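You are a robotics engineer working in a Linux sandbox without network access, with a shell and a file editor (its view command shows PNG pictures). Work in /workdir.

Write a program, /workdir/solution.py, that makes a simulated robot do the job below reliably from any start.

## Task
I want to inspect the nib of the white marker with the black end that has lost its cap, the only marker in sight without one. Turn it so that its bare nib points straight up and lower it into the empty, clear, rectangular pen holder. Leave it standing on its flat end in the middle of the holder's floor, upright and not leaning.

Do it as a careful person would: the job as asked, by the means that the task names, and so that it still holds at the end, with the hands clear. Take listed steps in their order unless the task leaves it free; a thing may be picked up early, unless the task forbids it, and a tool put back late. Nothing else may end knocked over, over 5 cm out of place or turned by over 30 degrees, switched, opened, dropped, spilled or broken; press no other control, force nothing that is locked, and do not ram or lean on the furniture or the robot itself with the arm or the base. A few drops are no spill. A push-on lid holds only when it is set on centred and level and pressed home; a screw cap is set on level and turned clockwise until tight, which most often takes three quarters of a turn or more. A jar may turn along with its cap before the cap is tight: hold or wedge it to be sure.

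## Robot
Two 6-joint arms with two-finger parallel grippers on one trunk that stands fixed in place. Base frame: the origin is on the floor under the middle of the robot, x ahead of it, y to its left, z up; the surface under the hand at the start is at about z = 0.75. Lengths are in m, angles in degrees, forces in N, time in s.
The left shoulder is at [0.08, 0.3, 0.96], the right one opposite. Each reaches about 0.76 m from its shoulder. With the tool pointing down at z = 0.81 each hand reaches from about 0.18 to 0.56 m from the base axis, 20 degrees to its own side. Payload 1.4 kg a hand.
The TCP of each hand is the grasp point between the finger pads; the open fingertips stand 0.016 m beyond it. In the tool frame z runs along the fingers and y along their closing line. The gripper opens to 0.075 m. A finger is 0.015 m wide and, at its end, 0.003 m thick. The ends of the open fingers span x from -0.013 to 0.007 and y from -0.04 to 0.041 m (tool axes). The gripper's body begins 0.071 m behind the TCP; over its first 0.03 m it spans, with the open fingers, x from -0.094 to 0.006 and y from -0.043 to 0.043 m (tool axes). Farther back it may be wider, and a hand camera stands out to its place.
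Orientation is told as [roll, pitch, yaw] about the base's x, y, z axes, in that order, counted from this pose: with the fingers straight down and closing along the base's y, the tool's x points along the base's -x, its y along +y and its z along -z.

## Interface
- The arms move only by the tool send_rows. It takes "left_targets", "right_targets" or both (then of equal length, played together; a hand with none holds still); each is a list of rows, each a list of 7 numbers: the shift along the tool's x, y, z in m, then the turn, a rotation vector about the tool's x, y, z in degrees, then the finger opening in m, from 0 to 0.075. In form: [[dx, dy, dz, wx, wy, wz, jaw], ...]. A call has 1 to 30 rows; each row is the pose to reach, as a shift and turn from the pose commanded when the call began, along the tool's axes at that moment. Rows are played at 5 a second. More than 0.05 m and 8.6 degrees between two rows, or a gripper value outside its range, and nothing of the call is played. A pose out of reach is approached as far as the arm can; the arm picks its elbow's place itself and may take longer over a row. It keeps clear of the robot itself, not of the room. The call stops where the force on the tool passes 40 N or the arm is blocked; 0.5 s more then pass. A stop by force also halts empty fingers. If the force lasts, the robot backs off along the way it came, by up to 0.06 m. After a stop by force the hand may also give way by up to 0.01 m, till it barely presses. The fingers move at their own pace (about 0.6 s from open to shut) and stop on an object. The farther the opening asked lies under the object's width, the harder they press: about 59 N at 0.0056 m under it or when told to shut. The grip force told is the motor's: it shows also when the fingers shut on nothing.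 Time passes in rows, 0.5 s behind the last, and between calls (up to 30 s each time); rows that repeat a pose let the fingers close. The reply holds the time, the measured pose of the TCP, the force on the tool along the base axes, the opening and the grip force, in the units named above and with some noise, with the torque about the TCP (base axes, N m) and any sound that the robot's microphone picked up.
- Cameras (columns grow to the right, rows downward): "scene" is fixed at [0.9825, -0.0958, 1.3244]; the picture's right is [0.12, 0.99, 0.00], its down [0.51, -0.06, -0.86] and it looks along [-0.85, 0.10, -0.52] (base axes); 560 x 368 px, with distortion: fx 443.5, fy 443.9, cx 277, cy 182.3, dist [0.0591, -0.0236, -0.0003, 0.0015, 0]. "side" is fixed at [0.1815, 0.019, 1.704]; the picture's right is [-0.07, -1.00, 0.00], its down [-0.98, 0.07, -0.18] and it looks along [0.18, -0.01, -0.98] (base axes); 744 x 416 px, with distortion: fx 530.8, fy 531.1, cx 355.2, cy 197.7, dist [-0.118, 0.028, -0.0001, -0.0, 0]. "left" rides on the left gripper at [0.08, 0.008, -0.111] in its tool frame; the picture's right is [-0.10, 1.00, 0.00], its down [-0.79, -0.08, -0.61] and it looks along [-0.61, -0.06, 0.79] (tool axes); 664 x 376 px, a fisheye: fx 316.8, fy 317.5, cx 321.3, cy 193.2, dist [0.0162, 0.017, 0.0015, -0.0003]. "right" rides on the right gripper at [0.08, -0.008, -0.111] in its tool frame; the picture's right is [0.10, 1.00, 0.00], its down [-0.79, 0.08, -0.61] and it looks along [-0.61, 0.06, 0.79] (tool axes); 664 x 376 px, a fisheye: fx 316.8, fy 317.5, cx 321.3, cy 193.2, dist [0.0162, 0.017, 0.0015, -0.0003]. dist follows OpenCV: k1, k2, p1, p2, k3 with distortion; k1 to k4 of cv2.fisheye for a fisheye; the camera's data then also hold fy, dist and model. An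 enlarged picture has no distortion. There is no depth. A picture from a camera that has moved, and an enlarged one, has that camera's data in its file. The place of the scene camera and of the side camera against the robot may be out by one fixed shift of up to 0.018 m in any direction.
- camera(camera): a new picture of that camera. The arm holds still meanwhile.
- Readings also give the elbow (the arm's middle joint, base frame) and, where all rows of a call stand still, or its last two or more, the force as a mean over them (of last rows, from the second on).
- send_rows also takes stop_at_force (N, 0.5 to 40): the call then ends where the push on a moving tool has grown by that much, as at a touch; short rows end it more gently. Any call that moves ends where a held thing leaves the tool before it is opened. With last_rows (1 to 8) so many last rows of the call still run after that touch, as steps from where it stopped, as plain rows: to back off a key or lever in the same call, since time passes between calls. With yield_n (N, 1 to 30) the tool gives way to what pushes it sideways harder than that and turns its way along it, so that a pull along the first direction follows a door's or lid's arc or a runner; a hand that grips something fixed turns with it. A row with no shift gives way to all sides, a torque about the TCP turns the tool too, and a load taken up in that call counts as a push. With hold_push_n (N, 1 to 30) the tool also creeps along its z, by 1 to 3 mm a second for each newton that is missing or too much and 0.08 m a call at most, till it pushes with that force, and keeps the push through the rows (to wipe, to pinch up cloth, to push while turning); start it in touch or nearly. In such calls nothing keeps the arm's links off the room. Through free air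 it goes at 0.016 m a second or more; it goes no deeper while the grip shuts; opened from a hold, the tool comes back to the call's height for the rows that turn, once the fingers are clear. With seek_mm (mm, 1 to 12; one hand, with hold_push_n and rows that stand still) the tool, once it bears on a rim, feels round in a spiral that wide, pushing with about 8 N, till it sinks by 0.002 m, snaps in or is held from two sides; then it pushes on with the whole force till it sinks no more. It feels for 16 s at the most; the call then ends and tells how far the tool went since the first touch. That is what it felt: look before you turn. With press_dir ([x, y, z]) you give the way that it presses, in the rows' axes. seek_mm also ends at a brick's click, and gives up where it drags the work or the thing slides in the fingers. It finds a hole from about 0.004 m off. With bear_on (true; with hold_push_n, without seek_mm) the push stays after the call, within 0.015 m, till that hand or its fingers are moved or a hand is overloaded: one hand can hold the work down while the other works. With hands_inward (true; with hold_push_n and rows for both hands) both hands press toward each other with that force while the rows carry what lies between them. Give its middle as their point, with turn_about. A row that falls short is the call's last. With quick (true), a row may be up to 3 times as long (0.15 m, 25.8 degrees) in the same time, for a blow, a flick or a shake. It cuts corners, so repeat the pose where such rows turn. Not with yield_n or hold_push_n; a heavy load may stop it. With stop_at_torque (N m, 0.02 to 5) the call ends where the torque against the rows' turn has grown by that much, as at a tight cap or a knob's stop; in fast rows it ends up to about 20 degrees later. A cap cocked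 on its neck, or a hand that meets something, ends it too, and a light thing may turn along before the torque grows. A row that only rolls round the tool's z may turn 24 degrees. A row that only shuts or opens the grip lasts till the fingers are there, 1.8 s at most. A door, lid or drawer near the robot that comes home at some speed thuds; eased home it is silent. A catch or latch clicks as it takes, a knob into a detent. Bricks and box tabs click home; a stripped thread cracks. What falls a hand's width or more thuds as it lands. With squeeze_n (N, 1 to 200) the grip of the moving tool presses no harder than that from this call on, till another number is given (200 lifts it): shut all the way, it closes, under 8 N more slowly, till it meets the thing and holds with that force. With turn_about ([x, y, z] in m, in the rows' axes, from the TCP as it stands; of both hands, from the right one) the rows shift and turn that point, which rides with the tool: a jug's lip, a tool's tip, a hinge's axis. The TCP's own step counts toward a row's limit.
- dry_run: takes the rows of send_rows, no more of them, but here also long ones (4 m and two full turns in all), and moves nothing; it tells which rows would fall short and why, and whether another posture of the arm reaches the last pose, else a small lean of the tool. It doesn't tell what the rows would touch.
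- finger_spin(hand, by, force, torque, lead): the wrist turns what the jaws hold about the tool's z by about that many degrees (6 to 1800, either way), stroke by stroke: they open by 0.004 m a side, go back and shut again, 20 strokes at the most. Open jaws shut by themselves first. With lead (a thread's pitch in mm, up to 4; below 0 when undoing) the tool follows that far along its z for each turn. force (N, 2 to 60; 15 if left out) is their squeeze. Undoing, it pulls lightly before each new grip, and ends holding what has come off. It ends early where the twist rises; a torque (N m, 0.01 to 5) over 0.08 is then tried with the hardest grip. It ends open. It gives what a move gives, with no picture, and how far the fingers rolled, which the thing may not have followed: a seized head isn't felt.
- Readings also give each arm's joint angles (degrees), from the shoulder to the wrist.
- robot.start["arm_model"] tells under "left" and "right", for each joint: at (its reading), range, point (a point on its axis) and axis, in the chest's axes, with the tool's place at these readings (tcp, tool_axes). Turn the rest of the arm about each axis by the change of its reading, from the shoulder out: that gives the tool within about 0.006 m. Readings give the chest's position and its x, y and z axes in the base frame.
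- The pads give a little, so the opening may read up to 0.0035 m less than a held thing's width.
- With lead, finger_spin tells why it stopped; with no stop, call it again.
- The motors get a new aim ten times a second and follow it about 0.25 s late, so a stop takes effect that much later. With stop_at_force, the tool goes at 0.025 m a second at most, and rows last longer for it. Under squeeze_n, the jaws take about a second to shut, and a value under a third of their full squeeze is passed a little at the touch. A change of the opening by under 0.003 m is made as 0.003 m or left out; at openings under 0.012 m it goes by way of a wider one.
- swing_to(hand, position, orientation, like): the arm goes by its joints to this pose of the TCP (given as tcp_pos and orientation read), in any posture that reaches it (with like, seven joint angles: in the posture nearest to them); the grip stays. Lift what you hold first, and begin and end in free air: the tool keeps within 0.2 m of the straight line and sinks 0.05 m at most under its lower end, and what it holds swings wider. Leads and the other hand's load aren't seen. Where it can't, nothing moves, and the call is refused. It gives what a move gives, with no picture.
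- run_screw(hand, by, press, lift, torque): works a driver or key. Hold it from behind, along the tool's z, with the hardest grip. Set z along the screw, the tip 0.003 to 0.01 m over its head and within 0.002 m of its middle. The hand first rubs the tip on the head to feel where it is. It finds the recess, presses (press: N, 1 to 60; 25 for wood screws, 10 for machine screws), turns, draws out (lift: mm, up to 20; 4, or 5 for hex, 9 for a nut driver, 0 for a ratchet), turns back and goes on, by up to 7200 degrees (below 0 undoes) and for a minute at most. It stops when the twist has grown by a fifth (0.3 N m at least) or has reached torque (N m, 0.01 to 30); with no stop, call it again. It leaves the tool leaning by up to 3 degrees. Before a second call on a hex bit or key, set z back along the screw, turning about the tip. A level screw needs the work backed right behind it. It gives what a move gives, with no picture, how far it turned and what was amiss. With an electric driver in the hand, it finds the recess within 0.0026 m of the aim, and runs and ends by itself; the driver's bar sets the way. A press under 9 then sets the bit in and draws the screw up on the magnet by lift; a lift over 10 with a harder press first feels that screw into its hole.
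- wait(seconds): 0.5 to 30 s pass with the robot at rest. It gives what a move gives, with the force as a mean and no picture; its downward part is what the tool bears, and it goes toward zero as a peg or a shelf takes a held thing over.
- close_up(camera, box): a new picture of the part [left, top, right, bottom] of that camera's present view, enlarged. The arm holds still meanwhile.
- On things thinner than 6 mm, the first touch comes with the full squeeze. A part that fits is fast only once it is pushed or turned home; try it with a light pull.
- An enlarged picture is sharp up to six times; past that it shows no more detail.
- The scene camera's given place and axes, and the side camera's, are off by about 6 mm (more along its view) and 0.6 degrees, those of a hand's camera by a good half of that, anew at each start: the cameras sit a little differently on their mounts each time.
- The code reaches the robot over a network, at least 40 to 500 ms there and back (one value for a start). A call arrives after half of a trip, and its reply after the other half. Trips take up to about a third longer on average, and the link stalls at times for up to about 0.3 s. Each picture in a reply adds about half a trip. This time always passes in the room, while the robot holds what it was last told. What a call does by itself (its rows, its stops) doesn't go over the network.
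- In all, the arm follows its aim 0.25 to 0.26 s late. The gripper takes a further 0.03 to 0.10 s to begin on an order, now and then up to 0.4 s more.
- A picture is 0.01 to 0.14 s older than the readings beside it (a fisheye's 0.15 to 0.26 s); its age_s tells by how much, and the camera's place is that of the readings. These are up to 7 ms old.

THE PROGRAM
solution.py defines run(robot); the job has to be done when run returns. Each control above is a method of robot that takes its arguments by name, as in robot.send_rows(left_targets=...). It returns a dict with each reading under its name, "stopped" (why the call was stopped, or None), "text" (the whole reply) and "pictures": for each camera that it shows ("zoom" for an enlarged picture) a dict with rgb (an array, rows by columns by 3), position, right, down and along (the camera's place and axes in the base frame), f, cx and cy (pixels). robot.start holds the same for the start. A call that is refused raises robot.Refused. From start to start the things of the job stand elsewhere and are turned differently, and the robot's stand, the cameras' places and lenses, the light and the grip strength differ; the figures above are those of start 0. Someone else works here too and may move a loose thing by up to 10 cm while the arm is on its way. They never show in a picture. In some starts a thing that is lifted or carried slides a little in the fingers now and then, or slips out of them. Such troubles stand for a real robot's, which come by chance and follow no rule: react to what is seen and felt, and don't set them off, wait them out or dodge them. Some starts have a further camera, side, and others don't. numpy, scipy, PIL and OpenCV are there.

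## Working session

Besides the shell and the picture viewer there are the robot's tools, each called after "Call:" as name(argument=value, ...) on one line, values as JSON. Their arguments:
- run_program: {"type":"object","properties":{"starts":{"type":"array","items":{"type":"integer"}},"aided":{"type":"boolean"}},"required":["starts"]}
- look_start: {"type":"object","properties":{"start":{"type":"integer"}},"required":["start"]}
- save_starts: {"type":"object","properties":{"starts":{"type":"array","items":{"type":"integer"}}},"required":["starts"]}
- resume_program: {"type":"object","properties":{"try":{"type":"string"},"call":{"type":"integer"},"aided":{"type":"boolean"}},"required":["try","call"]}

Start 0 reads:
clock: 0.0
left_tcp_pos: [0.398, 0.3026, 0.8847]
left_orientation: [0.3, -0.4, 0.0]
left_ft_force: [0.7, 0.5, 0.2]
left_ft_torque: [0.01, 0.02, 0.0]
left_grip_width: 0.075
left_finger_force: 0.1
left_joint angles: [-0.2, 26.6, 0.0, 93.4, 59.6, 90.3, -0.3]
left_elbow: [0.1981, 0.3011, 1.1962]
right_tcp_pos: [0.3976, -0.3022, 0.8844]
right_orientation: [-0.3, -0.1, 0.2]
right_ft_force: [0.6, -0.1, 0.7]
right_ft_torque: [-0.05, -0.03, 0.01]
right_grip_width: 0.075
right_finger_force: 0.1
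right_joint angles: [-0.2, 26.8, 0.0, 93.3, 59.8, 90.3, -0.3]
right_elbow: [0.1991, -0.3001, 1.1961]
chest position: [-0.0001, -0.0001, 0.9601]
chest axes: [[1.0, 0.0, 0.0], [0.0, 1.0, 0.0], [0.0, 0.0, 1.0]]
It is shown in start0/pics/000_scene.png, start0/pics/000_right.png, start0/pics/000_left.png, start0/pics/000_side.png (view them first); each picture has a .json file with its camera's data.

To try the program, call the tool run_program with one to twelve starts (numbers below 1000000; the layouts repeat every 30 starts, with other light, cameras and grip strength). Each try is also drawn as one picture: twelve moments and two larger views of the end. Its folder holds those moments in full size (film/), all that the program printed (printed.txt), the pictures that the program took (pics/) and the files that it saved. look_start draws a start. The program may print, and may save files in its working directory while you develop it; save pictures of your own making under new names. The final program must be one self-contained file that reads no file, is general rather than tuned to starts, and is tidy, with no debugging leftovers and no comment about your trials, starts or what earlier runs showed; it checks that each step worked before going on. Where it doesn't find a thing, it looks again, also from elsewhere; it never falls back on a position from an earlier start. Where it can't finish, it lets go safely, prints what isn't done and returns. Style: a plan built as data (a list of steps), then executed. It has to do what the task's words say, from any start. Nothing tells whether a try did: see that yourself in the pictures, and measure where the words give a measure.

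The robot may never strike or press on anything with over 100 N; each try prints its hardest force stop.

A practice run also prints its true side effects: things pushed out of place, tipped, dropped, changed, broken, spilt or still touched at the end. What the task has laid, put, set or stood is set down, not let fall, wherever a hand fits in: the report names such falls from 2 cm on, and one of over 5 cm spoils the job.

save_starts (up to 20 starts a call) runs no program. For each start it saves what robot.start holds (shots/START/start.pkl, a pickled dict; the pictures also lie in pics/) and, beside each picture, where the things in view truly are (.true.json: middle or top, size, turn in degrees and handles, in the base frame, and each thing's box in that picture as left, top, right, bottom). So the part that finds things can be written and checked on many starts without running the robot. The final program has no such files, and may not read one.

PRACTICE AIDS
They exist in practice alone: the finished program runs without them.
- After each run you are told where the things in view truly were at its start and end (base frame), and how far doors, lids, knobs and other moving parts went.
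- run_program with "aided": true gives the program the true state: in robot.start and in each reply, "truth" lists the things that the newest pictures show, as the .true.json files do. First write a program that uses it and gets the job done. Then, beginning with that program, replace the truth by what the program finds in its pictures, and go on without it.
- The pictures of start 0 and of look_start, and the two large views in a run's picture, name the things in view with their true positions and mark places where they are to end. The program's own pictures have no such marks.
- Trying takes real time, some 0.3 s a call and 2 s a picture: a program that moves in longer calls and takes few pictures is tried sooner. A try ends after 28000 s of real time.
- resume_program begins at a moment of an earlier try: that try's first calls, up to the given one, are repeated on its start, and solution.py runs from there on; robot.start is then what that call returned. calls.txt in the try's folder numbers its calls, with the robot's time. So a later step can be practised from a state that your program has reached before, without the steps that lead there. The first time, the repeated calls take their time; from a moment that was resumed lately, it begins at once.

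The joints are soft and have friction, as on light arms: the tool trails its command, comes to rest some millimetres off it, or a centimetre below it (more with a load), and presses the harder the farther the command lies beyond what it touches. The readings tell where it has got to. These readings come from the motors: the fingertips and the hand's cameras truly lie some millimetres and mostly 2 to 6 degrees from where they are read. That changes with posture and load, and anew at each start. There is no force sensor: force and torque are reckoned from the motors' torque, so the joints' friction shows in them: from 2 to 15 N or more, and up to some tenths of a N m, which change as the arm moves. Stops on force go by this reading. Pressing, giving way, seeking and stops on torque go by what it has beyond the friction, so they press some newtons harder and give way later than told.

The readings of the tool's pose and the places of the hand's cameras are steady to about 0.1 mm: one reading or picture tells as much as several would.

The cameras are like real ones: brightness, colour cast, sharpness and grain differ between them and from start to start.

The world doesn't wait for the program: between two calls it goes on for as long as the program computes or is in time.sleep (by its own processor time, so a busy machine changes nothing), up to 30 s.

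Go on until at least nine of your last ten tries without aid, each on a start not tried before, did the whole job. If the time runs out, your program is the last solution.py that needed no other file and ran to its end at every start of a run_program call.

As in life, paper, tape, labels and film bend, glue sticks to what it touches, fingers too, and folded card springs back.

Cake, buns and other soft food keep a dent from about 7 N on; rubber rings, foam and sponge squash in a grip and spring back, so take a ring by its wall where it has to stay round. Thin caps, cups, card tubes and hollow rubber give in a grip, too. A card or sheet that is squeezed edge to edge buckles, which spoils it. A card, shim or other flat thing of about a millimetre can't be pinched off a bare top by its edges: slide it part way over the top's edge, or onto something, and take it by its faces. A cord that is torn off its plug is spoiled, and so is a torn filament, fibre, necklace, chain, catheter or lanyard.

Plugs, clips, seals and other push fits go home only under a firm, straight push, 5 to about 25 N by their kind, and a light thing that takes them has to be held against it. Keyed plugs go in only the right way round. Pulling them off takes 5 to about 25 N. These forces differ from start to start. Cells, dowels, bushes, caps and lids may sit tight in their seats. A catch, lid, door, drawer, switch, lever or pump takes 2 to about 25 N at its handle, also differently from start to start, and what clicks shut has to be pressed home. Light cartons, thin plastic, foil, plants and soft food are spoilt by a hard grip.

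```bash
cd /workdir; ls -laR . | head -60; cat start0/pics/*.json; nproc; python3 -V; python3 -c "import cv2, scipy, numpy; print(cv2.__version__, scipy.__version__, numpy.__version__)"
```

```text
.:
total 16
drwxr-xr-x  4 agent agent 4096 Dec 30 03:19 .
drwxr-xr-x 22 root  root  4096 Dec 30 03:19 ..
drwxr-xr-x  2 agent agent 4096 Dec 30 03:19 pics
drwxr-xr-x  3 agent agent 4096 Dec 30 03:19 start0

./pics:
total 8
drwxr-xr-x 2 agent agent 4096 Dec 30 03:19 .
drwxr-xr-x 4 agent agent 4096 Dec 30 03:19 ..

./start0:
total 12
drwxr-xr-x 3 agent agent 4096 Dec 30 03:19 .
drwxr-xr-x 4 agent agent 4096 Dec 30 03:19 ..
drwxr-xr-x 2 agent agent 4096 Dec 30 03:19 pics

./start0/pics:
total 1432
drwxr-xr-x 2 agent agent   4096 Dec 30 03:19 .
drwxr-xr-x 3 agent agent   4096 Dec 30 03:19 ..
-rw-r--r-- 1 agent agent    271 Jan  1  1970 000_left.json
-rw-r--r-- 1 agent agent 370525 Jan  1  1970 000_left.png
-rw-r--r-- 1 agent agent    275 Jan  1  1970 000_right.json
-rw-r--r-- 1 agent agent 373435 Jan  1  1970 000_right.png
-rw-r--r-- 1 agent agent    277 Jan  1  1970 000_scene.json
-rw-r--r-- 1 agent agent 288597 Jan  1  1970 000_scene.png
-rw-r--r-- 1 agent agent    271 Jan  1  1970 000_side.json
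-rw-r--r-- 1 agent agent 398816 Jan  1  1970 000_side.png
{"position": [0.318, 0.3102, 0.995], "right": [0.098, 0.9952, 0.0057], "down": [0.7834, -0.0806, 0.6162], "along": [0.6137, -0.0559, -0.7875], "f": 316.8, "cx": 321.3, "cy": 193.2, "fy": 317.5, "dist": [0.0162, 0.017, 0.0015, -0.0003], "model": "fisheye", "age_s": 0.206}{"position": [0.3174, -0.3096, 0.9953], "right": [-0.1003, 0.9949, -0.0054], "down": [0.7858, 0.0824, 0.6129], "along": [0.6103, 0.0572, -0.7902], "f": 316.8, "cx": 321.3, "cy": 193.2, "fy": 317.5, "dist": [0.0162, 0.017, 0.0015, -0.0003], "model": "fisheye", "age_s": 0.176}{"position": [0.9825, -0.0958, 1.3244], "right": [0.1163, 0.9932, 0.0], "down": [0.5139, -0.0602, -0.8557], "along": [-0.8499, 0.0995, -0.5175], "f": 443.5, "cx": 277.0, "cy": 182.3, "fy": 443.9, "dist": [0.0591, -0.0236, -0.0003, 0.0015, 0], "model": "radial", "age_s": 0.081}{"position": [0.1815, 0.019, 1.704], "right": [-0.0683, -0.9977, 0.0], "down": [-0.9818, 0.0673, -0.1778], "along": [0.1774, -0.0121, -0.9841], "f": 530.8, "cx": 355.2, "cy": 197.7, "fy": 531.1, "dist": [-0.118, 0.028, -0.0001, -0.0, 0], "model": "radial", "age_s": 0.07}2
Python 3.13.15
4.12.0 1.16.1 2.3.5
```

View /workdir/start0/pics/000_scene.png

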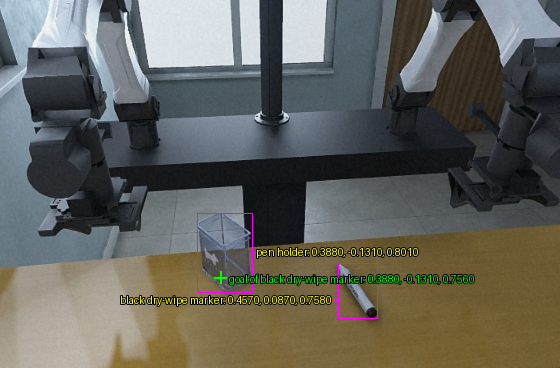

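View /workdir/start0/pics/000_side.png

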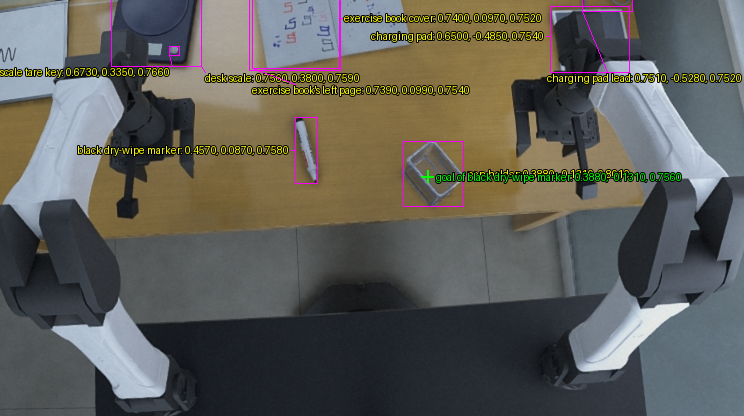

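View /workdir/start0/pics/000_left.png

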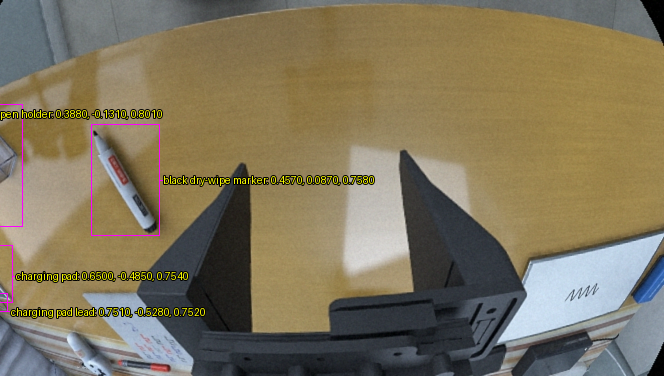

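View /workdir/start0/pics/000_right.png

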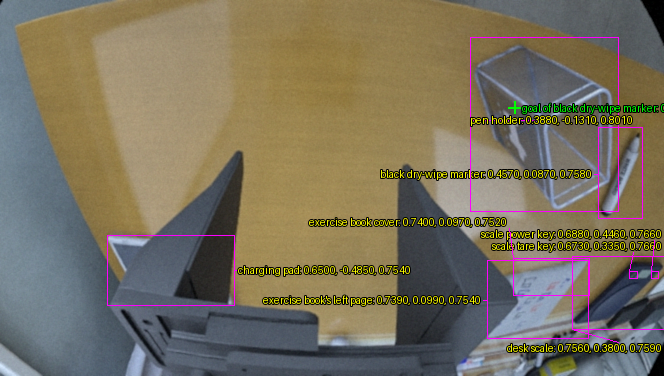

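Call:
save_starts(starts=[0,1,2,3,4,5,6,7,8,9,10,11,12,13,14,15,16,17,18,19])

```text
shots/0: start.pkl, pics/000_scene.true.json, pics/000_right.true.json, pics/000_left.true.json, pics/000_side.true.json
shots/1: start.pkl, pics/000_scene.true.json, pics/000_right.true.json, pics/000_left.true.json, pics/000_side.true.json
shots/2: start.pkl, pics/000_scene.true.json, pics/000_right.true.json, pics/000_left.true.json, pics/000_side.true.json
shots/3: start.pkl, pics/000_scene.true.json, pics/000_right.true.json, pics/000_left.true.json, pics/000_side.true.json
shots/4: start.pkl, pics/000_scene.true.json, pics/000_right.true.json, pics/000_left.true.json, pics/000_side.true.json
shots/5: start.pkl, pics/000_scene.true.json, pics/000_right.true.json, pics/000_left.true.json, pics/000_side.true.json
shots/6: start.pkl, pics/000_scene.true.json, pics/000_right.true.json, pics/000_left.true.json, pics/000_side.true.json
shots/7: start.pkl, pics/000_scene.true.json, pics/000_right.true.json, pics/000_left.true.json, pics/000_side.true.json
shots/8: start.pkl, pics/000_scene.true.json, pics/000_right.true.json, pics/000_left.true.json, pics/000_side.true.json
shots/9: start.pkl, pics/000_scene.true.json, pics/000_right.true.json, pics/000_left.true.json, pics/000_side.true.json
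shots/10: start.pkl, pics/000_scene.true.json, pics/000_right.true.json, pics/000_left.true.json, pics/000_side.true.json
shots/11: start.pkl, pics/000_scene.true.json, pics/000_right.true.json, pics/000_left.true.json, pics/000_side.true.json
shots/12: start.pkl, pics/000_scene.true.json, pics/000_right.true.json, pics/000_left.true.json, pics/000_side.true.json
shots/13: start.pkl, pics/000_scene.true.json, pics/000_right.true.json, pics/000_left.true.json, pics/000_side.true.json
shots/14: start.pkl, pics/000_scene.true.json, pics/000_right.true.json, pics/000_left.true.json, pics/000_side.true.json
shots/15: start.pkl, pics/000_scene.true.json, pics/000_right.true.json, pics/000_left.true.json, pics/000_side.true.json
shots/16: start.pkl, pics/000_scene.true.json, pics/000_right.true.json, pics/000_left.true.json, pics/000_side.true.json
shots/17: start.pkl, pics/000_scene.true.json, pics/000_right.true.json, pics/000_left.true.json, pics/000_side.true.json
shots/18: start.pkl, pics/000_scene.true.json, pics/000_right.true.json, pics/000_left.true.json, pics/000_side.true.json
shots/19: start.pkl, pics/000_scene.true.json, pics/000_right.true.json, pics/000_left.true.json, pics/000_side.true.json
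```

```bash
cd /workdir; ls shots/0 shots/0/pics shots/1/pics; cat shots/0/pics/000_scene.true.json; echo; cat shots/0/pics/000_side.true.json; echo; python3 -c "
import pickle
s=pickle.load(open('shots/0/start.pkl','rb'))
for k,v in s.items():
    if k=='pictures':
        for c,p in v.items(): print(c,{a:(b if a!='rgb' else b.shape) for a,b in p.items()})
    else: print(k,v)
"; for i in $(seq 0 19); do ls shots/$i/pics | tr '\n' ' '; echo; done
```

```text
shots/0:
pics
start.pkl

shots/0/pics:
000_left.json
000_left.png
000_left.true.json
000_right.json
000_right.png
000_right.true.json
000_scene.json
000_scene.png
000_scene.true.json
000_side.json
000_side.png
000_side.true.json

shots/1/pics:
000_left.json
000_left.png
000_left.true.json
000_right.json
000_right.png
000_right.true.json
000_scene.json
000_scene.png
000_scene.true.json
000_side.json
000_side.png
000_side.true.json
{"time_s": 0.0, "things": [{"name": "black dry-wipe marker", "centre": [0.457, 0.087, 0.758], "size": [0.017, 0.017, 0.128], "yaw": -167.0, "tilt": 90, "foot_top_z": [0.75, 0.767], "box": [338, 263, 377, 318]}, {"name": "pen holder", "centre": [0.388, -0.131, 0.801], "size": [0.084, 0.055, 0.102], "yaw": -145.0, "tilt": 0, "foot_top_z": [0.75, 0.852], "box": [197, 213, 252, 292]}, {"name": "scale tare key", "centre": [0.673, 0.335, 0.766], "handles": [[0.673, 0.335, 0.768]], "moves": "slides", "axis": [0.0, 0.0, -1.0], "now": -0.0, "shut_open": [0.0, 0.002]}, {"name": "charging pad", "centre": [0.65, -0.485, 0.754], "size": [0.15, 0.14, 0.009], "yaw": -90.0, "tilt": 0, "foot_top_z": [0.75, 0.759]}, {"name": "scale power key", "centre": [0.688, 0.446, 0.766], "handles": [[0.688, 0.446, 0.768]], "moves": "slides", "axis": [0.0, 0.0, -1.0], "now": -0.0, "shut_open": [0.0, 0.002]}, {"name": "desk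 scale", "centre": [0.756, 0.38, 0.759], "size": [0.156, 0.196, 0.019], "yaw": -98.0, "tilt": 0, "foot_top_z": [0.75, 0.769]}, {"name": "exercise book's left page", "centre": [0.739, 0.099, 0.754], "corners": [[0.852, 0.044, 0.752], [0.835, 0.18, 0.756], [0.627, 0.154, 0.753], [0.644, 0.017, 0.752]], "top_z": 0.756, "own_corners": [[0.627, 0.154, 0.753], [0.644, 0.017, 0.752], [0.852, 0.044, 0.752], [0.835, 0.18, 0.756]], "lies_open": 1.0}, {"name": "exercise book cover", "centre": [0.74, 0.097, 0.752], "handles": [[0.731, 0.164, 0.751]], "moves": "turns", "axis": [0.99, 0.13, 0.0], "pivot": [0.644, 0.016, 0.755], "now": 0.0, "shut_open": [180.0, 0.0]}, {"name": "charging pad lead", "centre": [0.751, -0.528, 0.752], "corners": [[0.757, -0.584, 0.752], [0.768, -0.493, 0.752], [0.721, -0.485, 0.754], [0.742, -0.583, 0.752]], "top_z": 0.754}]}
{"time_s": 0.0, "things": [{"name": "black dry-wipe marker", "centre": [0.457, 0.087, 0.758], "size": [0.017, 0.017, 0.128], "yaw": -167.0, "tilt": 90, "foot_top_z": [0.75, 0.767], "box": [295, 117, 317, 183]}, {"name": "pen holder", "centre": [0.388, -0.131, 0.801], "size": [0.084, 0.055, 0.102], "yaw": -145.0, "tilt": 0, "foot_top_z": [0.75, 0.852], "box": [403, 141, 463, 206]}, {"name": "scale tare key", "centre": [0.673, 0.335, 0.766], "handles": [[0.673, 0.335, 0.768]], "moves": "slides", "axis": [0.0, 0.0, -1.0], "now": -0.0, "shut_open": [0.0, 0.002], "box": [169, 46, 179, 55]}, {"name": "charging pad", "centre": [0.65, -0.485, 0.754], "size": [0.15, 0.14, 0.009], "yaw": -90.0, "tilt": 0, "foot_top_z": [0.75, 0.759], "box": [550, 6, 629, 72]}, {"name": "scale power key", "centre": [0.688, 0.446, 0.766], "handles": [[0.688, 0.446, 0.768]], "moves": "slides", "axis": [0.0, 0.0, -1.0], "now": -0.0, "shut_open": [0.0, 0.002]}, {"name":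 "desk scale", "centre": [0.756, 0.38, 0.759], "size": [0.156, 0.196, 0.019], "yaw": -98.0, "tilt": 0, "foot_top_z": [0.75, 0.769], "box": [111, -33, 201, 66]}, {"name": "exercise book's left page", "centre": [0.739, 0.099, 0.754], "corners": [[0.852, 0.044, 0.752], [0.835, 0.18, 0.756], [0.627, 0.154, 0.753], [0.644, 0.017, 0.752]], "top_z": 0.756, "own_corners": [[0.627, 0.154, 0.753], [0.644, 0.017, 0.752], [0.852, 0.044, 0.752], [0.835, 0.18, 0.756]], "lies_open": 1.0, "box": [252, -35, 339, 68]}, {"name": "exercise book cover", "centre": [0.74, 0.097, 0.752], "handles": [[0.731, 0.164, 0.751]], "moves": "turns", "axis": [0.99, 0.13, 0.0], "pivot": [0.644, 0.016, 0.755], "now": 0.0, "shut_open": [180.0, 0.0], "box": [249, -33, 340, 70]}, {"name": "charging pad lead", "centre": [0.751, -0.528, 0.752], "corners": [[0.757, -0.584, 0.752], [0.768, -0.493, 0.752], [0.721, -0.485, 0.754], [0.742, -0.583, 0.752]], "top_z": 0.754, "box": [582, -15, 632, 11]}]}
stopped None
text clock: 0.0
left_tcp_pos: [0.398, 0.3026, 0.8847]
left_orientation: [0.3, -0.4, 0.0]
left_ft_force: [0.7, 0.5, 0.2]
left_ft_torque: [0.01, 0.02, 0.0]
left_grip_width: 0.075
left_finger_force: 0.1
left_joint angles: [-0.2, 26.6, 0.0, 93.4, 59.6, 90.3, -0.3]
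left_elbow: [0.1981, 0.3011, 1.1962]
right_tcp_pos: [0.3976, -0.3022, 0.8844]
right_orientation: [-0.3, -0.1, 0.2]
right_ft_force: [0.6, -0.1, 0.7]
right_ft_torque: [-0.05, -0.03, 0.01]
right_grip_width: 0.075
right_finger_force: 0.1
right_joint angles: [-0.2, 26.8, 0.0, 93.3, 59.8, 90.3, -0.3]
right_elbow: [0.1991, -0.3001, 1.1961]
chest position: [-0.0001, -0.0001, 0.9601]
chest axes: [[1.0, 0.0, 0.0], [0.0, 1.0, 0.0], [0.0, 0.0, 1.0]]
clock 0.0
left_tcp_pos [0.398, 0.3026, 0.8847]
left_orientation [0.3, -0.4, 0.0]
left_ft_force [0.7, 0.5, 0.2]
left_ft_torque [0.01, 0.02, 0.0]
left_grip_width 0.075
left_finger_force 0.1
left_joint angles [-0.2, 26.6, 0.0, 93.4, 59.6, 90.3, -0.3]
left_elbow [0.1981, 0.3011, 1.1962]
right_tcp_pos [0.3976, -0.3022, 0.8844]
right_orientation [-0.3, -0.1, 0.2]
right_ft_force [0.6, -0.1, 0.7]
right_ft_torque [-0.05, -0.03, 0.01]
right_grip_width 0.075
right_finger_force 0.1
right_joint angles [-0.2, 26.8, 0.0, 93.3, 59.8, 90.3, -0.3]
right_elbow [0.1991, -0.3001, 1.1961]
chest position [-0.0001, -0.0001, 0.9601]
chest axes [[1.0, 0.0, 0.0], [0.0, 1.0, 0.0], [0.0, 0.0, 1.0]]
scene {'position': array([ 0.9825, -0.0958,  1.3244]), 'right': array([0.1163, 0.9932, 0.    ]), 'down': array([ 0.5139, -0.0602, -0.8557]), 'along': array([-0.8499,  0.0995, -0.5175]), 'f': 443.5, 'cx': 277.0, 'cy': 182.3, 'fy': 443.9, 'dist': array([ 0.0591, -0.0236, -0.0003,  0.0015,  0.    ]), 'model': 'radial', 'age_s': 0.081, 'rgb': (368, 560, 3)}
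right {'position': array([ 0.3174, -0.3096,  0.9953]), 'right': array([-0.1003,  0.9949, -0.0054]), 'down': array([0.7858, 0.0824, 0.6129]), 'along': array([ 0.6103,  0.0572, -0.7902]), 'f': 316.8, 'cx': 321.3, 'cy': 193.2, 'fy': 317.5, 'dist': array([ 0.0162,  0.017 ,  0.0015, -0.0003]), 'model': 'fisheye', 'age_s': 0.176, 'rgb': (376, 664, 3)}
left {'position': array([0.318 , 0.3102, 0.995 ]), 'right': array([0.098 , 0.9952, 0.0057]), 'down': array([ 0.7834, -0.0806,  0.6162]), 'along': array([ 0.6137, -0.0559, -0.7875]), 'f': 316.8, 'cx': 321.3, 'cy': 193.2, 'fy': 317.5, 'dist': array([ 0.0162,  0.017 ,  0.0015, -0.0003]), 'model': 'fisheye', 'age_s': 0.206, 'rgb': (376, 664, 3)}
side {'position': array([0.1815, 0.019 , 1.704 ]), 'right': array([-0.0683, -0.9977,  0.    ]), 'down': array([-0.9818,  0.0673, -0.1778]), 'along': array([ 0.1774, -0.0121, -0.9841]), 'f': 530.8, 'cx': 355.2, 'cy': 197.7, 'fy': 531.1, 'dist': array([-1.18e-01,  2.80e-02, -1.00e-04, -0.00e+00,  0.00e+00]), 'model': 'radial', 'age_s': 0.07, 'rgb': (416, 744, 3)}
arm_model {'left': {'at': [-0.25, 26.63, 0.0, 93.41, 59.61, 90.3, -0.28], 'range': [[-148.0, 173.0], [-88.0, 118.0], [0.0, 0.0], [2.0, 175.0], [-88.0, 88.0], [2.0, 178.0], [-118.0, 118.0]], 'point': [[0.06, 0.3, -0.0409], [0.08, 0.3001, 0.0], [0.08, 0.3001, 0.0], [0.1983, 0.3006, 0.236], [0.4404, 0.3016, 0.1653], [0.4804, 0.3018, 0.0915], [0.4411, 0.3018, 0.056]], 'axis': [[0.0, 0.0, -1.0], [-0.0043, 1.0, 0.0], [0.0, 0.0, 0.0], [-0.0043, 1.0, 0.0], [-0.0043, 1.0, 0.0], [1.0, 0.0043, 0.0062], [-0.0062, -0.0053, 1.0]], 'slides': [False, False, False, False, False, False, False], 'tcp': [0.3979, 0.3025, -0.0753], 'tool_axes': [[-1.0, 0.0005, -0.0062], [0.0005, 1.0, 0.0053], [0.0062, 0.0053, -1.0]]}, 'right': {'at': [-0.17, 26.82, 0.0, 93.26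, 59.8, 90.27, -0.34], 'range': [[-148.0, 173.0], [-88.0, 118.0], [0.0, 0.0], [2.0, 175.0], [-88.0, 88.0], [2.0, 178.0], [-118.0, 118.0]], 'point': [[0.06, -0.3, -0.0409], [0.08, -0.3, 0.0], [0.08, -0.3, 0.0], [0.1991, -0.3004, 0.2356], [0.4412, -0.3011, 0.1647], [0.4809, -0.3013, 0.0908], [0.4414, -0.3013, 0.0554]], 'axis': [[0.0, 0.0, 1.0], [0.003, 1.0, 0.0], [0.0, 0.0, 0.0], [0.003, 1.0, 0.0], [0.003, 1.0, 0.0], [-1.0, 0.003, -0.0021], [0.0021, -0.0047, -1.0]], 'slides': [False, False, False, False, False, False, False], 'tcp': [0.3977, -0.3021, -0.0757], 'tool_axes': [[-1.0, -0.0029, -0.0021], [-0.0029, 1.0, -0.0047], [0.0021, -0.0047, -1.0]]}}
000_left.json 000_left.png 000_left.true.json 000_right.json 000_right.png 000_right.true.json 000_scene.json 000_scene.png 000_scene.true.json 000_side.json 000_side.png 000_side.true.json 
000_left.json 000_left.png 000_left.true.json 000_right.json 000_right.png 000_right.true.json 000_scene.json 000_scene.png 000_scene.true.json 000_side.json 000_side.png 000_side.true.json 
000_left.json 000_left.png 000_left.true.json 000_right.json 000_right.png 000_right.true.json 000_scene.json 000_scene.png 000_scene.true.json 000_side.json 000_side.png 000_side.true.json 
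000_left.json 000_left.png 000_left.true.json 000_right.json 000_right.png 000_right.true.json 000_scene.json 000_scene.png 000_scene.true.json 000_side.json 000_side.png 000_side.true.json 
000_left.json 000_left.png 000_left.true.json 000_right.json 000_right.png 000_right.true.json 000_scene.json 000_scene.png 000_scene.true.json 000_side.json 000_side.png 000_side.true.json 
000_left.json 000_left.png 000_left.true.json 000_right.json 000_right.png 000_right.true.json 000_scene.json 000_scene.png 000_scene.true.json 000_side.json 000_side.png 000_side.true.json 
000_left.json 000_left.png 000_left.true.json 000_right.json 000_right.png 000_right.true.json 000_scene.json 000_scene.png 000_scene.true.json 000_side.json 000_side.png 000_side.true.json 
000_left.json 000_left.png 000_left.true.json 000_right.json 000_right.png 000_right.true.json 000_scene.json 000_scene.png 000_scene.true.json 000_side.json 000_side.png 000_side.true.json 
000_left.json 000_left.png 000_left.true.json 000_right.json 000_right.png 000_right.true.json 000_scene.json 000_scene.png 000_scene.true.json 000_side.json 000_side.png 000_side.true.json 
000_left.json 000_left.png 000_left.true.json 000_right.json 000_right.png 000_right.true.json 000_scene.json 000_scene.png 000_scene.true.json 000_side.json 000_side.png 000_side.true.json 
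000_left.json 000_left.png 000_left.true.json 000_right.json 000_right.png 000_right.true.json 000_scene.json 000_scene.png 000_scene.true.json 000_side.json 000_side.png 000_side.true.json 
000_left.json 000_left.png 000_left.true.json 000_right.json 000_right.png 000_right.true.json 000_scene.json 000_scene.png 000_scene.true.json 000_side.json 000_side.png 000_side.true.json 
000_left.json 000_left.png 000_left.true.json 000_right.json 000_right.png 000_right.true.json 000_scene.json 000_scene.png 000_scene.true.json 000_side.json 000_side.png 000_side.true.json 
000_left.json 000_left.png 000_left.true.json 000_right.json 000_right.png 000_right.true.json 000_scene.json 000_scene.png 000_scene.true.json 000_side.json 000_side.png 000_side.true.json 
000_left.json 000_left.png 000_left.true.json 000_right.json 000_right.png 000_right.true.json 000_scene.json 000_scene.png 000_scene.true.json 000_side.json 000_side.png 000_side.true.json 
000_left.json 000_left.png 000_left.true.json 000_right.json 000_right.png 000_right.true.json 000_scene.json 000_scene.png 000_scene.true.json 000_side.json 000_side.png 000_side.true.json 
000_left.json 000_left.png 000_left.true.json 000_right.json 000_right.png 000_right.true.json 000_scene.json 000_scene.png 000_scene.true.json 000_side.json 000_side.png 000_side.true.json 
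000_left.json 000_left.png 000_left.true.json 000_right.json 000_right.png 000_right.true.json 000_scene.json 000_scene.png 000_scene.true.json 000_side.json 000_side.png 000_side.true.json 
000_left.json 000_left.png 000_left.true.json 000_right.json 000_right.png 000_right.true.json 000_scene.json 000_scene.png 000_scene.true.json 000_side.json 000_side.png 000_side.true.json 
000_left.json 000_left.png 000_left.true.json 000_right.json 000_right.png 000_right.true.json 000_scene.json 000_scene.png 000_scene.true.json 000_side.json 000_side.png 000_side.true.json 
```

Call:
save_starts(starts=[20,21,22,23,24,25,26,27,28,29])

```text
shots/20: start.pkl, pics/000_scene.true.json, pics/000_right.true.json, pics/000_left.true.json, pics/000_side.true.json
shots/21: start.pkl, pics/000_scene.true.json, pics/000_right.true.json, pics/000_left.true.json, pics/000_side.true.json
shots/22: start.pkl, pics/000_scene.true.json, pics/000_right.true.json, pics/000_left.true.json, pics/000_side.true.json
shots/23: start.pkl, pics/000_scene.true.json, pics/000_right.true.json, pics/000_left.true.json, pics/000_side.true.json
shots/24: start.pkl, pics/000_scene.true.json, pics/000_right.true.json, pics/000_left.true.json, pics/000_side.true.json
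shots/25: start.pkl, pics/000_scene.true.json, pics/000_right.true.json, pics/000_left.true.json, pics/000_side.true.json
shots/26: start.pkl, pics/000_scene.true.json, pics/000_right.true.json, pics/000_left.true.json, pics/000_side.true.json
shots/27: start.pkl, pics/000_scene.true.json, pics/000_right.true.json, pics/000_left.true.json, pics/000_side.true.json
shots/28: start.pkl, pics/000_scene.true.json, pics/000_right.true.json, pics/000_left.true.json, pics/000_side.true.json
shots/29: start.pkl, pics/000_scene.true.json, pics/000_right.true.json, pics/000_left.true.json, pics/000_side.true.json
```

```bash
cd /workdir; cat > summ.py <<'E'
import json,glob,pickle,sys
for i in sorted(int(p.split('/')[1]) for p in glob.glob('shots/*')):
    s=pickle.load(open(f'shots/{i}/start.pkl','rb'))
    th={}
    for f in glob.glob(f'shots/{i}/pics/*.true.json'):
        for t in json.load(open(f))['things']: th[t['name']]=t
    m=[t for n,t in th.items() if 'marker' in n]; h=[t for n,t in th.items() if 'holder' in n]
    print(i, list(s['pictures']), s['left_tcp_pos'], s['chest position'], s['pictures']['scene']['position'])
    for t in m+h: print('    ',t['name'],t['centre'],t.get('size'),t.get('yaw'),t.get('tilt'),t.get('foot_top_z'))
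    print('    ',[ (n,t['centre'][:2]) for n,t in th.items() if 'marker' not in n and 'holder' not in n])
E
python3 summ.py
```

```text
0 ['scene', 'right', 'left', 'side'] [0.398, 0.3026, 0.8847] [-0.0001, -0.0001, 0.9601] [ 0.9825 -0.0958  1.3244]
     black dry-wipe marker [0.457, 0.087, 0.758] [0.017, 0.017, 0.128] -167.0 90 [0.75, 0.767]
     pen holder [0.388, -0.131, 0.801] [0.084, 0.055, 0.102] -145.0 0 [0.75, 0.852]
     [('scale tare key', [0.673, 0.335]), ('charging pad', [0.65, -0.485]), ('scale power key', [0.688, 0.446]), ('desk scale', [0.756, 0.38]), ("exercise book's left page", [0.739, 0.099]), ('exercise book cover', [0.74, 0.097]), ('charging pad lead', [0.751, -0.528])]
1 ['scene', 'right', 'left', 'side'] [0.3982, 0.3032, 0.8855] [0.0001, 0.0002, 0.9602] [ 0.4099 -0.494   1.5222]
     black dry-wipe marker [0.407, 0.137, 0.758] [0.017, 0.017, 0.128] -167.0 90 [0.75, 0.767]
     pen holder [0.509, -0.054, 0.801] [0.084, 0.055, 0.102] -47.0 0 [0.75, 0.852]
     [('scale tare key', [0.623, 0.385]), ('charging pad', [0.6, -0.435]), ('scale power key', [0.638, 0.496]), ("exercise book's left page", [0.689, 0.149]), ('exercise book cover', [0.69, 0.147]), ('desk scale', [0.706, 0.43]), ('charging pad lead', [0.701, -0.478]), ('exercise book', [0.707, 0.009]), ("exercise book's right page", [0.707, 0.01])]
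2 ['scene', 'right', 'left', 'side'] [0.3985, 0.3027, 0.8856] [-0.0001, 0.0, 0.96] [0.5191 0.4142 1.5932]
     black dry-wipe marker [0.457, 0.037, 0.758] [0.017, 0.017, 0.128] -167.0 90 [0.75, 0.767]
     pen holder [0.436, -0.241, 0.801] [0.084, 0.055, 0.102] -28.0 0 [0.75, 0.852]
     [('scale tare key', [0.673, 0.285]), ('scale power key', [0.688, 0.396]), ('charging pad', [0.65, -0.535]), ('desk scale', [0.756, 0.33]), ("exercise book's right page", [0.757, -0.09]), ('exercise book', [0.757, -0.091]), ("exercise book's left page", [0.739, 0.049]), ('exercise book cover', [0.74, 0.047])]
3 ['scene', 'right', 'left', 'side'] [0.3982, 0.3012, 0.8852] [0.0001, 0.0, 0.9601] [ 0.798  -0.0036  1.5634]
     black dry-wipe marker [0.407, 0.087, 0.758] [0.017, 0.017, 0.128] -167.0 90 [0.75, 0.767]
     pen holder [0.473, -0.201, 0.801] [0.084, 0.055, 0.102] -3.0 0 [0.75, 0.852]
     [('scale tare key', [0.623, 0.335]), ('scale power key', [0.638, 0.446]), ('charging pad', [0.6, -0.485]), ('desk scale', [0.706, 0.38]), ("exercise book's left page", [0.689, 0.099]), ('exercise book cover', [0.69, 0.097]), ('charging pad lead', [0.701, -0.528]), ("exercise book's right page", [0.707, -0.04]), ('exercise book', [0.707, -0.041]), ('game controller', [0.812, -0.237])]
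4 ['scene', 'right', 'left', 'side'] [0.3978, 0.3028, 0.8852] [0.0, 0.0001, 0.9598] [ 0.7952 -0.1497  1.5326]
     black dry-wipe marker [0.457, 0.037, 0.758] [0.017, 0.017, 0.128] -167.0 90 [0.75, 0.767]
     pen holder [0.385, -0.086, 0.801] [0.084, 0.055, 0.102] -96.0 0 [0.75, 0.852]
     [('right desk drawer', [0.529, -0.22]), ('scale tare key', [0.673, 0.285]), ('scale power key', [0.688, 0.396]), ('charging pad', [0.65, -0.535]), ('desk scale', [0.756, 0.33]), ("exercise book's right page", [0.757, -0.09]), ('exercise book', [0.757, -0.091]), ("exercise book's left page", [0.739, 0.049]), ('exercise book cover', [0.74, 0.047])]
5 ['scene', 'right', 'left', 'side'] [0.3985, 0.299, 0.8855] [0.0002, -0.0, 0.96] [ 0.9589 -0.2965  1.3188]
     black dry-wipe marker [0.457, 0.037, 0.758] [0.017, 0.017, 0.128] -167.0 90 [0.75, 0.767]
     pen holder [0.494, -0.139, 0.801] [0.084, 0.055, 0.102] -25.0 0 [0.75, 0.852]
     [('right desk drawer', [0.529, -0.22]), ('scale tare key', [0.673, 0.285]), ('scale power key', [0.688, 0.396]), ('left desk drawer', [0.529, 0.5]), ('charging pad', [0.65, -0.535]), ('desk scale', [0.756, 0.33]), ("exercise book's right page", [0.757, -0.09]), ('exercise book', [0.757, -0.091]), ("exercise book's left page", [0.739, 0.049]), ('exercise book cover', [0.74, 0.047])]
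6 ['scene', 'right', 'left', 'side'] [0.3963, 0.3018, 0.8873] [-0.0001, -0.0002, 0.9598] [ 0.9739 -0.1499  1.3692]
     black dry-wipe marker [0.457, 0.037, 0.758] [0.017, 0.017, 0.128] -167.0 90 [0.75, 0.767]
     pen holder [0.473, -0.072, 0.801] [0.084, 0.055, 0.102] -34.0 0 [0.75, 0.852]
     [('scale tare key', [0.673, 0.285]), ('scale power key', [0.688, 0.396]), ('charging pad', [0.65, -0.535]), ('desk scale', [0.756, 0.33]), ("exercise book's right page", [0.757, -0.09]), ('exercise book', [0.757, -0.091]), ("exercise book's left page", [0.739, 0.049]), ('exercise book cover', [0.74, 0.047])]
7 ['scene', 'right', 'left', 'side'] [0.3985, 0.3006, 0.8859] [0.0, 0.0001, 0.96] [0.8418 0.3356 1.4592]
     black dry-wipe marker [0.507, 0.087, 0.758] [0.017, 0.017, 0.128] -167.0 90 [0.75, 0.767]
     pen holder [0.477, -0.129, 0.801] [0.084, 0.055, 0.102] -120.0 0 [0.75, 0.852]
     [('right desk drawer', [0.579, -0.17]), ('scale tare key', [0.723, 0.335]), ('charging pad', [0.7, -0.485]), ('left desk drawer', [0.579, 0.55]), ('scale power key', [0.738, 0.446]), ('desk scale', [0.806, 0.38])]
8 ['scene', 'right', 'left', 'side'] [0.3974, 0.2982, 0.8851] [0.0, 0.0002, 0.96] [ 0.6234 -0.4114  1.5169]
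     black dry-wipe marker [0.457, 0.137, 0.758] [0.017, 0.017, 0.128] -167.0 90 [0.75, 0.767]
     pen holder [0.386, -0.106, 0.801] [0.084, 0.055, 0.102] 44.0 0 [0.75, 0.852]
     [('scale tare key', [0.673, 0.385]), ('charging pad', [0.65, -0.435]), ('right desk drawer', [0.529, -0.12]), ('scale power key', [0.688, 0.496]), ("exercise book's left page", [0.739, 0.149]), ('exercise book cover', [0.74, 0.147]), ('desk scale', [0.756, 0.43]), ('charging pad lead', [0.751, -0.478])]
9 ['scene', 'right', 'left', 'side'] [0.3983, 0.2999, 0.8846] [-0.0001, -0.0001, 0.9601] [0.8435 0.3528 1.4338]
     black dry-wipe marker [0.457, 0.087, 0.758] [0.017, 0.017, 0.128] -167.0 90 [0.75, 0.767]
     pen holder [0.513, -0.03, 0.801] [0.084, 0.055, 0.102] -43.0 0 [0.75, 0.852]
     [('scale tare key', [0.673, 0.335]), ('charging pad', [0.65, -0.485]), ('scale power key', [0.688, 0.446]), ('desk scale', [0.756, 0.38]), ("exercise book's left page", [0.739, 0.099]), ('exercise book cover', [0.74, 0.097]), ('charging pad lead', [0.751, -0.528])]
10 ['scene', 'right', 'left', 'side'] [0.3961, 0.2983, 0.8854] [0.0, 0.0001, 0.9601] [ 0.7328 -0.5119  1.3638]
     black dry-wipe marker [0.457, 0.087, 0.758] [0.017, 0.017, 0.128] -167.0 90 [0.75, 0.767]
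     pen holder [0.482, -0.167, 0.801] [0.084, 0.055, 0.102] -29.0 0 [0.75, 0.852]
     [('scale tare key', [0.673, 0.335]), ('charging pad', [0.65, -0.485]), ('scale power key', [0.688, 0.446]), ('desk scale', [0.756, 0.38]), ("exercise book's left page", [0.739, 0.099]), ('exercise book cover', [0.74, 0.097]), ('charging pad lead', [0.751, -0.528])]
11 ['scene', 'right', 'left', 'side'] [0.3983, 0.3, 0.8843] [-0.0001, 0.0, 0.96] [ 0.8562 -0.2461  1.4312]
     black dry-wipe marker [0.407, 0.137, 0.758] [0.017, 0.017, 0.128] -167.0 90 [0.75, 0.767]
     pen holder [0.417, -0.118, 0.801] [0.084, 0.055, 0.102] 142.0 0 [0.75, 0.852]
     [('scale tare key', [0.623, 0.385]), ('charging pad', [0.6, -0.435]), ('scale power key', [0.638, 0.496]), ("exercise book's left page", [0.689, 0.149]), ('exercise book cover', [0.69, 0.147]), ('desk scale', [0.706, 0.43]), ('charging pad lead', [0.701, -0.478]), ('exercise book', [0.707, 0.009]), ("exercise book's right page", [0.707, 0.01])]
12 ['scene', 'right', 'left', 'side'] [0.3965, 0.3002, 0.8854] [0.0001, -0.0, 0.96] [ 0.9609 -0.0595  1.3798]
     black dry-wipe marker [0.407, 0.087, 0.758] [0.017, 0.017, 0.128] -167.0 90 [0.75, 0.767]
     pen holder [0.466, -0.003, 0.801] [0.084, 0.055, 0.102] 142.0 0 [0.75, 0.852]
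     [('scale tare key', [0.623, 0.335]), ('charging pad', [0.6, -0.485]), ('scale power key', [0.638, 0.446]), ('desk scale', [0.706, 0.38]), ("exercise book's left page", [0.689, 0.099]), ('exercise book cover', [0.69, 0.097]), ('charging pad lead', [0.701, -0.528]), ("exercise book's right page", [0.707, -0.04]), ('exercise book', [0.707, -0.041]), ('game controller', [0.812, -0.237])]
13 ['scene', 'right', 'left', 'side'] [0.3973, 0.3007, 0.8849] [-0.0, 0.0001, 0.96] [0.813  0.3833 1.4078]
     black dry-wipe marker [0.457, 0.037, 0.758] [0.017, 0.017, 0.128] -167.0 90 [0.75, 0.767]
     pen holder [0.433, -0.146, 0.801] [0.084, 0.055, 0.102] -173.0 0 [0.75, 0.852]
     [('scale tare key', [0.673, 0.285]), ('scale power key', [0.688, 0.396]), ('charging pad', [0.65, -0.535]), ('desk scale', [0.756, 0.33]), ("exercise book's right page", [0.757, -0.09]), ('exercise book', [0.757, -0.091]), ("exercise book's left page", [0.739, 0.049]), ('exercise book cover', [0.74, 0.047])]
14 ['scene', 'right', 'left', 'side'] [0.3978, 0.2998, 0.8859] [-0.0001, -0.0001, 0.96] [0.94   0.1934 1.456 ]
     black dry-wipe marker [0.507, 0.037, 0.758] [0.017, 0.017, 0.128] -167.0 90 [0.75, 0.767]
     pen holder [0.519, -0.075, 0.801] [0.084, 0.055, 0.102] 83.0 0 [0.75, 0.852]
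     [('right desk drawer', [0.579, -0.22]), ('scale tare key', [0.723, 0.285]), ('left desk drawer', [0.579, 0.5]), ('scale power key', [0.738, 0.396]), ('charging pad', [0.7, -0.535]), ('desk scale', [0.806, 0.33])]
15 ['scene', 'right', 'left', 'side'] [0.3933, 0.2997, 0.8895] [-0.0001, -0.0001, 0.96] [1.2034 0.4719 1.5333]
     black dry-wipe marker [0.507, 0.137, 0.758] [0.017, 0.017, 0.128] -167.0 90 [0.75, 0.767]
     pen holder [0.477, -0.097, 0.801] [0.084, 0.055, 0.102] -90.0 0 [0.75, 0.852]
     [('right desk drawer', [0.579, -0.12]), ('charging pad', [0.7, -0.435]), ('scale tare key', [0.723, 0.385]), ('scale power key', [0.738, 0.496]), ('left desk drawer', [0.579, 0.6]), ("exercise book's left page", [0.789, 0.149]), ('exercise book cover', [0.79, 0.147])]
16 ['scene', 'right', 'left', 'side'] [0.3976, 0.3008, 0.8849] [-0.0001, -0.0, 0.96] [1.081  0.5402 1.6046]
     black dry-wipe marker [0.457, 0.087, 0.758] [0.017, 0.017, 0.128] -167.0 90 [0.75, 0.767]
     pen holder [0.493, -0.05, 0.801] [0.084, 0.055, 0.102] -55.0 0 [0.75, 0.852]
     [('scale tare key', [0.673, 0.335]), ('charging pad', [0.65, -0.485]), ('scale power key', [0.688, 0.446]), ('desk scale', [0.756, 0.38]), ("exercise book's left page", [0.739, 0.099]), ('exercise book cover', [0.74, 0.097]), ('charging pad lead', [0.751, -0.528])]
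17 ['scene', 'right', 'left', 'side'] [0.3985, 0.3013, 0.8854] [0.0, -0.0, 0.96] [ 0.2109 -0.4251  1.5443]
     black dry-wipe marker [0.507, 0.087, 0.758] [0.017, 0.017, 0.128] -167.0 90 [0.75, 0.767]
     pen holder [0.488, -0.042, 0.801] [0.084, 0.055, 0.102] 31.0 0 [0.75, 0.852]
     [('right desk drawer', [0.579, -0.17]), ('scale tare key', [0.723, 0.335]), ('charging pad', [0.7, -0.485]), ('left desk drawer', [0.579, 0.55]), ('scale power key', [0.738, 0.446]), ('desk scale', [0.806, 0.38])]
18 ['scene', 'right', 'left', 'side'] [0.3969, 0.3014, 0.885] [0.0001, 0.0001, 0.9599] [ 0.517  -0.5424  1.4614]
     black dry-wipe marker [0.457, 0.087, 0.758] [0.017, 0.017, 0.128] -167.0 90 [0.75, 0.767]
     pen holder [0.575, -0.017, 0.801] [0.084, 0.055, 0.102] 81.0 0 [0.75, 0.852]
     [('scale tare key', [0.673, 0.335]), ('charging pad', [0.65, -0.485]), ('scale power key', [0.688, 0.446]), ('desk scale', [0.756, 0.38]), ("exercise book's left page", [0.739, 0.099]), ('exercise book cover', [0.74, 0.097]), ('charging pad lead', [0.751, -0.528])]
19 ['scene', 'right', 'left', 'side'] [0.3972, 0.2996, 0.8855] [-0.0001, -0.0, 0.9599] [ 0.8823 -0.0782  1.5375]
     black dry-wipe marker [0.407, 0.087, 0.758] [0.017, 0.017, 0.128] -167.0 90 [0.75, 0.767]
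     pen holder [0.494, -0.233, 0.801] [0.084, 0.055, 0.102] 22.0 0 [0.75, 0.852]
     [('scale tare key', [0.623, 0.335]), ('charging pad', [0.6, -0.485]), ('scale power key', [0.638, 0.446]), ('desk scale', [0.706, 0.38]), ("exercise book's left page", [0.689, 0.099]), ('exercise book cover', [0.69, 0.097]), ('charging pad lead', [0.701, -0.528]), ("exercise book's right page", [0.707, -0.04]), ('exercise book', [0.707, -0.041]), ('game controller', [0.812, -0.237])]
20 ['scene', 'right', 'left', 'side'] [0.3974, 0.3002, 0.8858] [0.0002, 0.0001, 0.9599] [1.0004 0.2693 1.8239]
     black dry-wipe marker [0.507, 0.087, 0.758] [0.017, 0.017, 0.128] -167.0 90 [0.75, 0.767]
     pen holder [0.433, -0.133, 0.801] [0.084, 0.055, 0.102] 89.0 0 [0.75, 0.852]
     [('right desk drawer', [0.579, -0.17]), ('scale tare key', [0.723, 0.335]), ('charging pad', [0.7, -0.485]), ('left desk drawer', [0.579, 0.55]), ('scale power key', [0.738, 0.446]), ('desk scale', [0.806, 0.38])]
21 ['scene', 'right', 'left', 'side'] [0.3973, 0.3002, 0.885] [0.0001, -0.0001, 0.96] [ 0.5839 -0.5262  1.446 ]
     black dry-wipe marker [0.457, 0.137, 0.758] [0.017, 0.017, 0.128] -167.0 90 [0.75, 0.767]
     pen holder [0.489, -0.004, 0.801] [0.084, 0.055, 0.102] 95.0 0 [0.75, 0.852]
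     [('scale tare key', [0.673, 0.385]), ('charging pad', [0.65, -0.435]), ('right desk drawer', [0.529, -0.12]), ('scale power key', [0.688, 0.496]), ("exercise book's left page", [0.739, 0.149]), ('exercise book cover', [0.74, 0.147]), ('desk scale', [0.756, 0.43]), ('charging pad lead', [0.751, -0.478])]
22 ['scene', 'right', 'left', 'side'] [0.3979, 0.2968, 0.8844] [-0.0, 0.0001, 0.96] [ 1.0363 -0.2695  1.7632]
     black dry-wipe marker [0.457, 0.087, 0.758] [0.017, 0.017, 0.128] -167.0 90 [0.75, 0.767]
     pen holder [0.391, -0.173, 0.801] [0.084, 0.055, 0.102] -86.0 0 [0.75, 0.852]
     [('scale tare key', [0.673, 0.335]), ('charging pad', [0.65, -0.485]), ('scale power key', [0.688, 0.446]), ('desk scale', [0.756, 0.38]), ("exercise book's left page", [0.739, 0.099]), ('exercise book cover', [0.74, 0.097]), ('charging pad lead', [0.751, -0.528])]
23 ['scene', 'right', 'left', 'side'] [0.3968, 0.2998, 0.8852] [-0.0003, -0.0, 0.9601] [0.9732 0.1487 1.3767]
     black dry-wipe marker [0.457, 0.087, 0.758] [0.017, 0.017, 0.128] -167.0 90 [0.75, 0.767]
     pen holder [0.487, -0.058, 0.801] [0.084, 0.055, 0.102] -168.0 0 [0.75, 0.852]
     [('scale tare key', [0.673, 0.335]), ('charging pad', [0.65, -0.485]), ('scale power key', [0.688, 0.446]), ('desk scale', [0.756, 0.38]), ("exercise book's left page", [0.739, 0.099]), ('exercise book cover', [0.74, 0.097]), ('charging pad lead', [0.751, -0.528])]
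24 ['scene', 'right', 'left', 'side'] [0.3929, 0.3007, 0.8897] [0.0001, 0.0001, 0.9599] [ 0.9635 -0.2891  1.3566]
     black dry-wipe marker [0.507, 0.037, 0.758] [0.017, 0.017, 0.128] -167.0 90 [0.75, 0.767]
     pen holder [0.477, -0.218, 0.801] [0.084, 0.055, 0.102] 19.0 0 [0.75, 0.852]
     [('right desk drawer', [0.579, -0.22]), ('scale tare key', [0.723, 0.285]), ('left desk drawer', [0.579, 0.5]), ('scale power key', [0.738, 0.396]), ('charging pad', [0.7, -0.535]), ('desk scale', [0.806, 0.33])]
25 ['scene', 'right', 'left', 'side'] [0.3982, 0.3033, 0.8852] [0.0, 0.0001, 0.9599] [ 0.9092 -0.2453  1.4336]
     black dry-wipe marker [0.457, 0.087, 0.758] [0.017, 0.017, 0.128] -167.0 90 [0.75, 0.767]
     pen holder [0.51, -0.063, 0.801] [0.084, 0.055, 0.102] 136.0 0 [0.75, 0.852]
     [('scale tare key', [0.673, 0.335]), ('charging pad', [0.65, -0.485]), ('scale power key', [0.688, 0.446]), ('desk scale', [0.756, 0.38]), ("exercise book's left page", [0.739, 0.099]), ('exercise book cover', [0.74, 0.097]), ('charging pad lead', [0.751, -0.528])]
26 ['scene', 'right', 'left', 'side'] [0.3997, 0.3007, 0.8855] [0.0, 0.0, 0.9601] [-0.2432  0.7333  1.5001]
     black dry-wipe marker [0.457, 0.087, 0.758] [0.017, 0.017, 0.128] -167.0 90 [0.75, 0.767]
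     pen holder [0.461, -0.193, 0.801] [0.084, 0.055, 0.102] 68.0 0 [0.75, 0.852]
     [('right desk drawer', [0.529, -0.17]), ('scale tare key', [0.673, 0.335]), ('charging pad', [0.65, -0.485]), ('scale power key', [0.688, 0.446]), ('left desk drawer', [0.529, 0.55]), ('desk scale', [0.756, 0.38]), ("exercise book's left page", [0.739, 0.099]), ('exercise book cover', [0.74, 0.097]), ('charging pad lead', [0.751, -0.528])]
27 ['scene', 'right', 'left', 'side'] [0.3983, 0.302, 0.8852] [0.0, -0.0002, 0.9601] [0.9658 0.0694 1.4032]
     black dry-wipe marker [0.457, 0.037, 0.758] [0.017, 0.017, 0.128] -167.0 90 [0.75, 0.767]
     pen holder [0.475, -0.174, 0.801] [0.084, 0.055, 0.102] -59.0 0 [0.75, 0.852]
     [('scale tare key', [0.673, 0.285]), ('scale power key', [0.688, 0.396]), ('charging pad', [0.65, -0.535]), ('desk scale', [0.756, 0.33]), ("exercise book's right page", [0.757, -0.09]), ('exercise book', [0.757, -0.091]), ("exercise book's left page", [0.739, 0.049]), ('exercise book cover', [0.74, 0.047])]
28 ['scene', 'right', 'left', 'side'] [0.3971, 0.2975, 0.8855] [-0.0001, -0.0001, 0.9598] [ 0.9201 -0.3207  1.3676]
     black dry-wipe marker [0.507, 0.137, 0.758] [0.017, 0.017, 0.128] -167.0 90 [0.75, 0.767]
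     pen holder [0.449, -0.104, 0.801] [0.084, 0.055, 0.102] -86.0 0 [0.75, 0.852]
     [('right desk drawer', [0.579, -0.12]), ('charging pad', [0.7, -0.435]), ('scale tare key', [0.723, 0.385]), ('scale power key', [0.738, 0.496]), ('left desk drawer', [0.579, 0.6]), ("exercise book's left page", [0.789, 0.149]), ('exercise book cover', [0.79, 0.147]), ('desk scale', [0.806, 0.43])]
29 ['scene', 'right', 'left', 'side'] [0.3977, 0.3024, 0.8853] [0.0, 0.0001, 0.9601] [ 0.8858 -0.3846  1.3352]
     black dry-wipe marker [0.457, 0.087, 0.758] [0.017, 0.017, 0.128] -167.0 90 [0.75, 0.767]
     pen holder [0.484, -0.135, 0.801] [0.084, 0.055, 0.102] 85.0 0 [0.75, 0.852]
     [('scale tare key', [0.673, 0.335]), ('charging pad', [0.65, -0.485]), ('scale power key', [0.688, 0.446]), ('desk scale', [0.756, 0.38]), ("exercise book's left page", [0.739, 0.099]), ('exercise book cover', [0.74, 0.097]), ('charging pad lead', [0.751, -0.528])]
```

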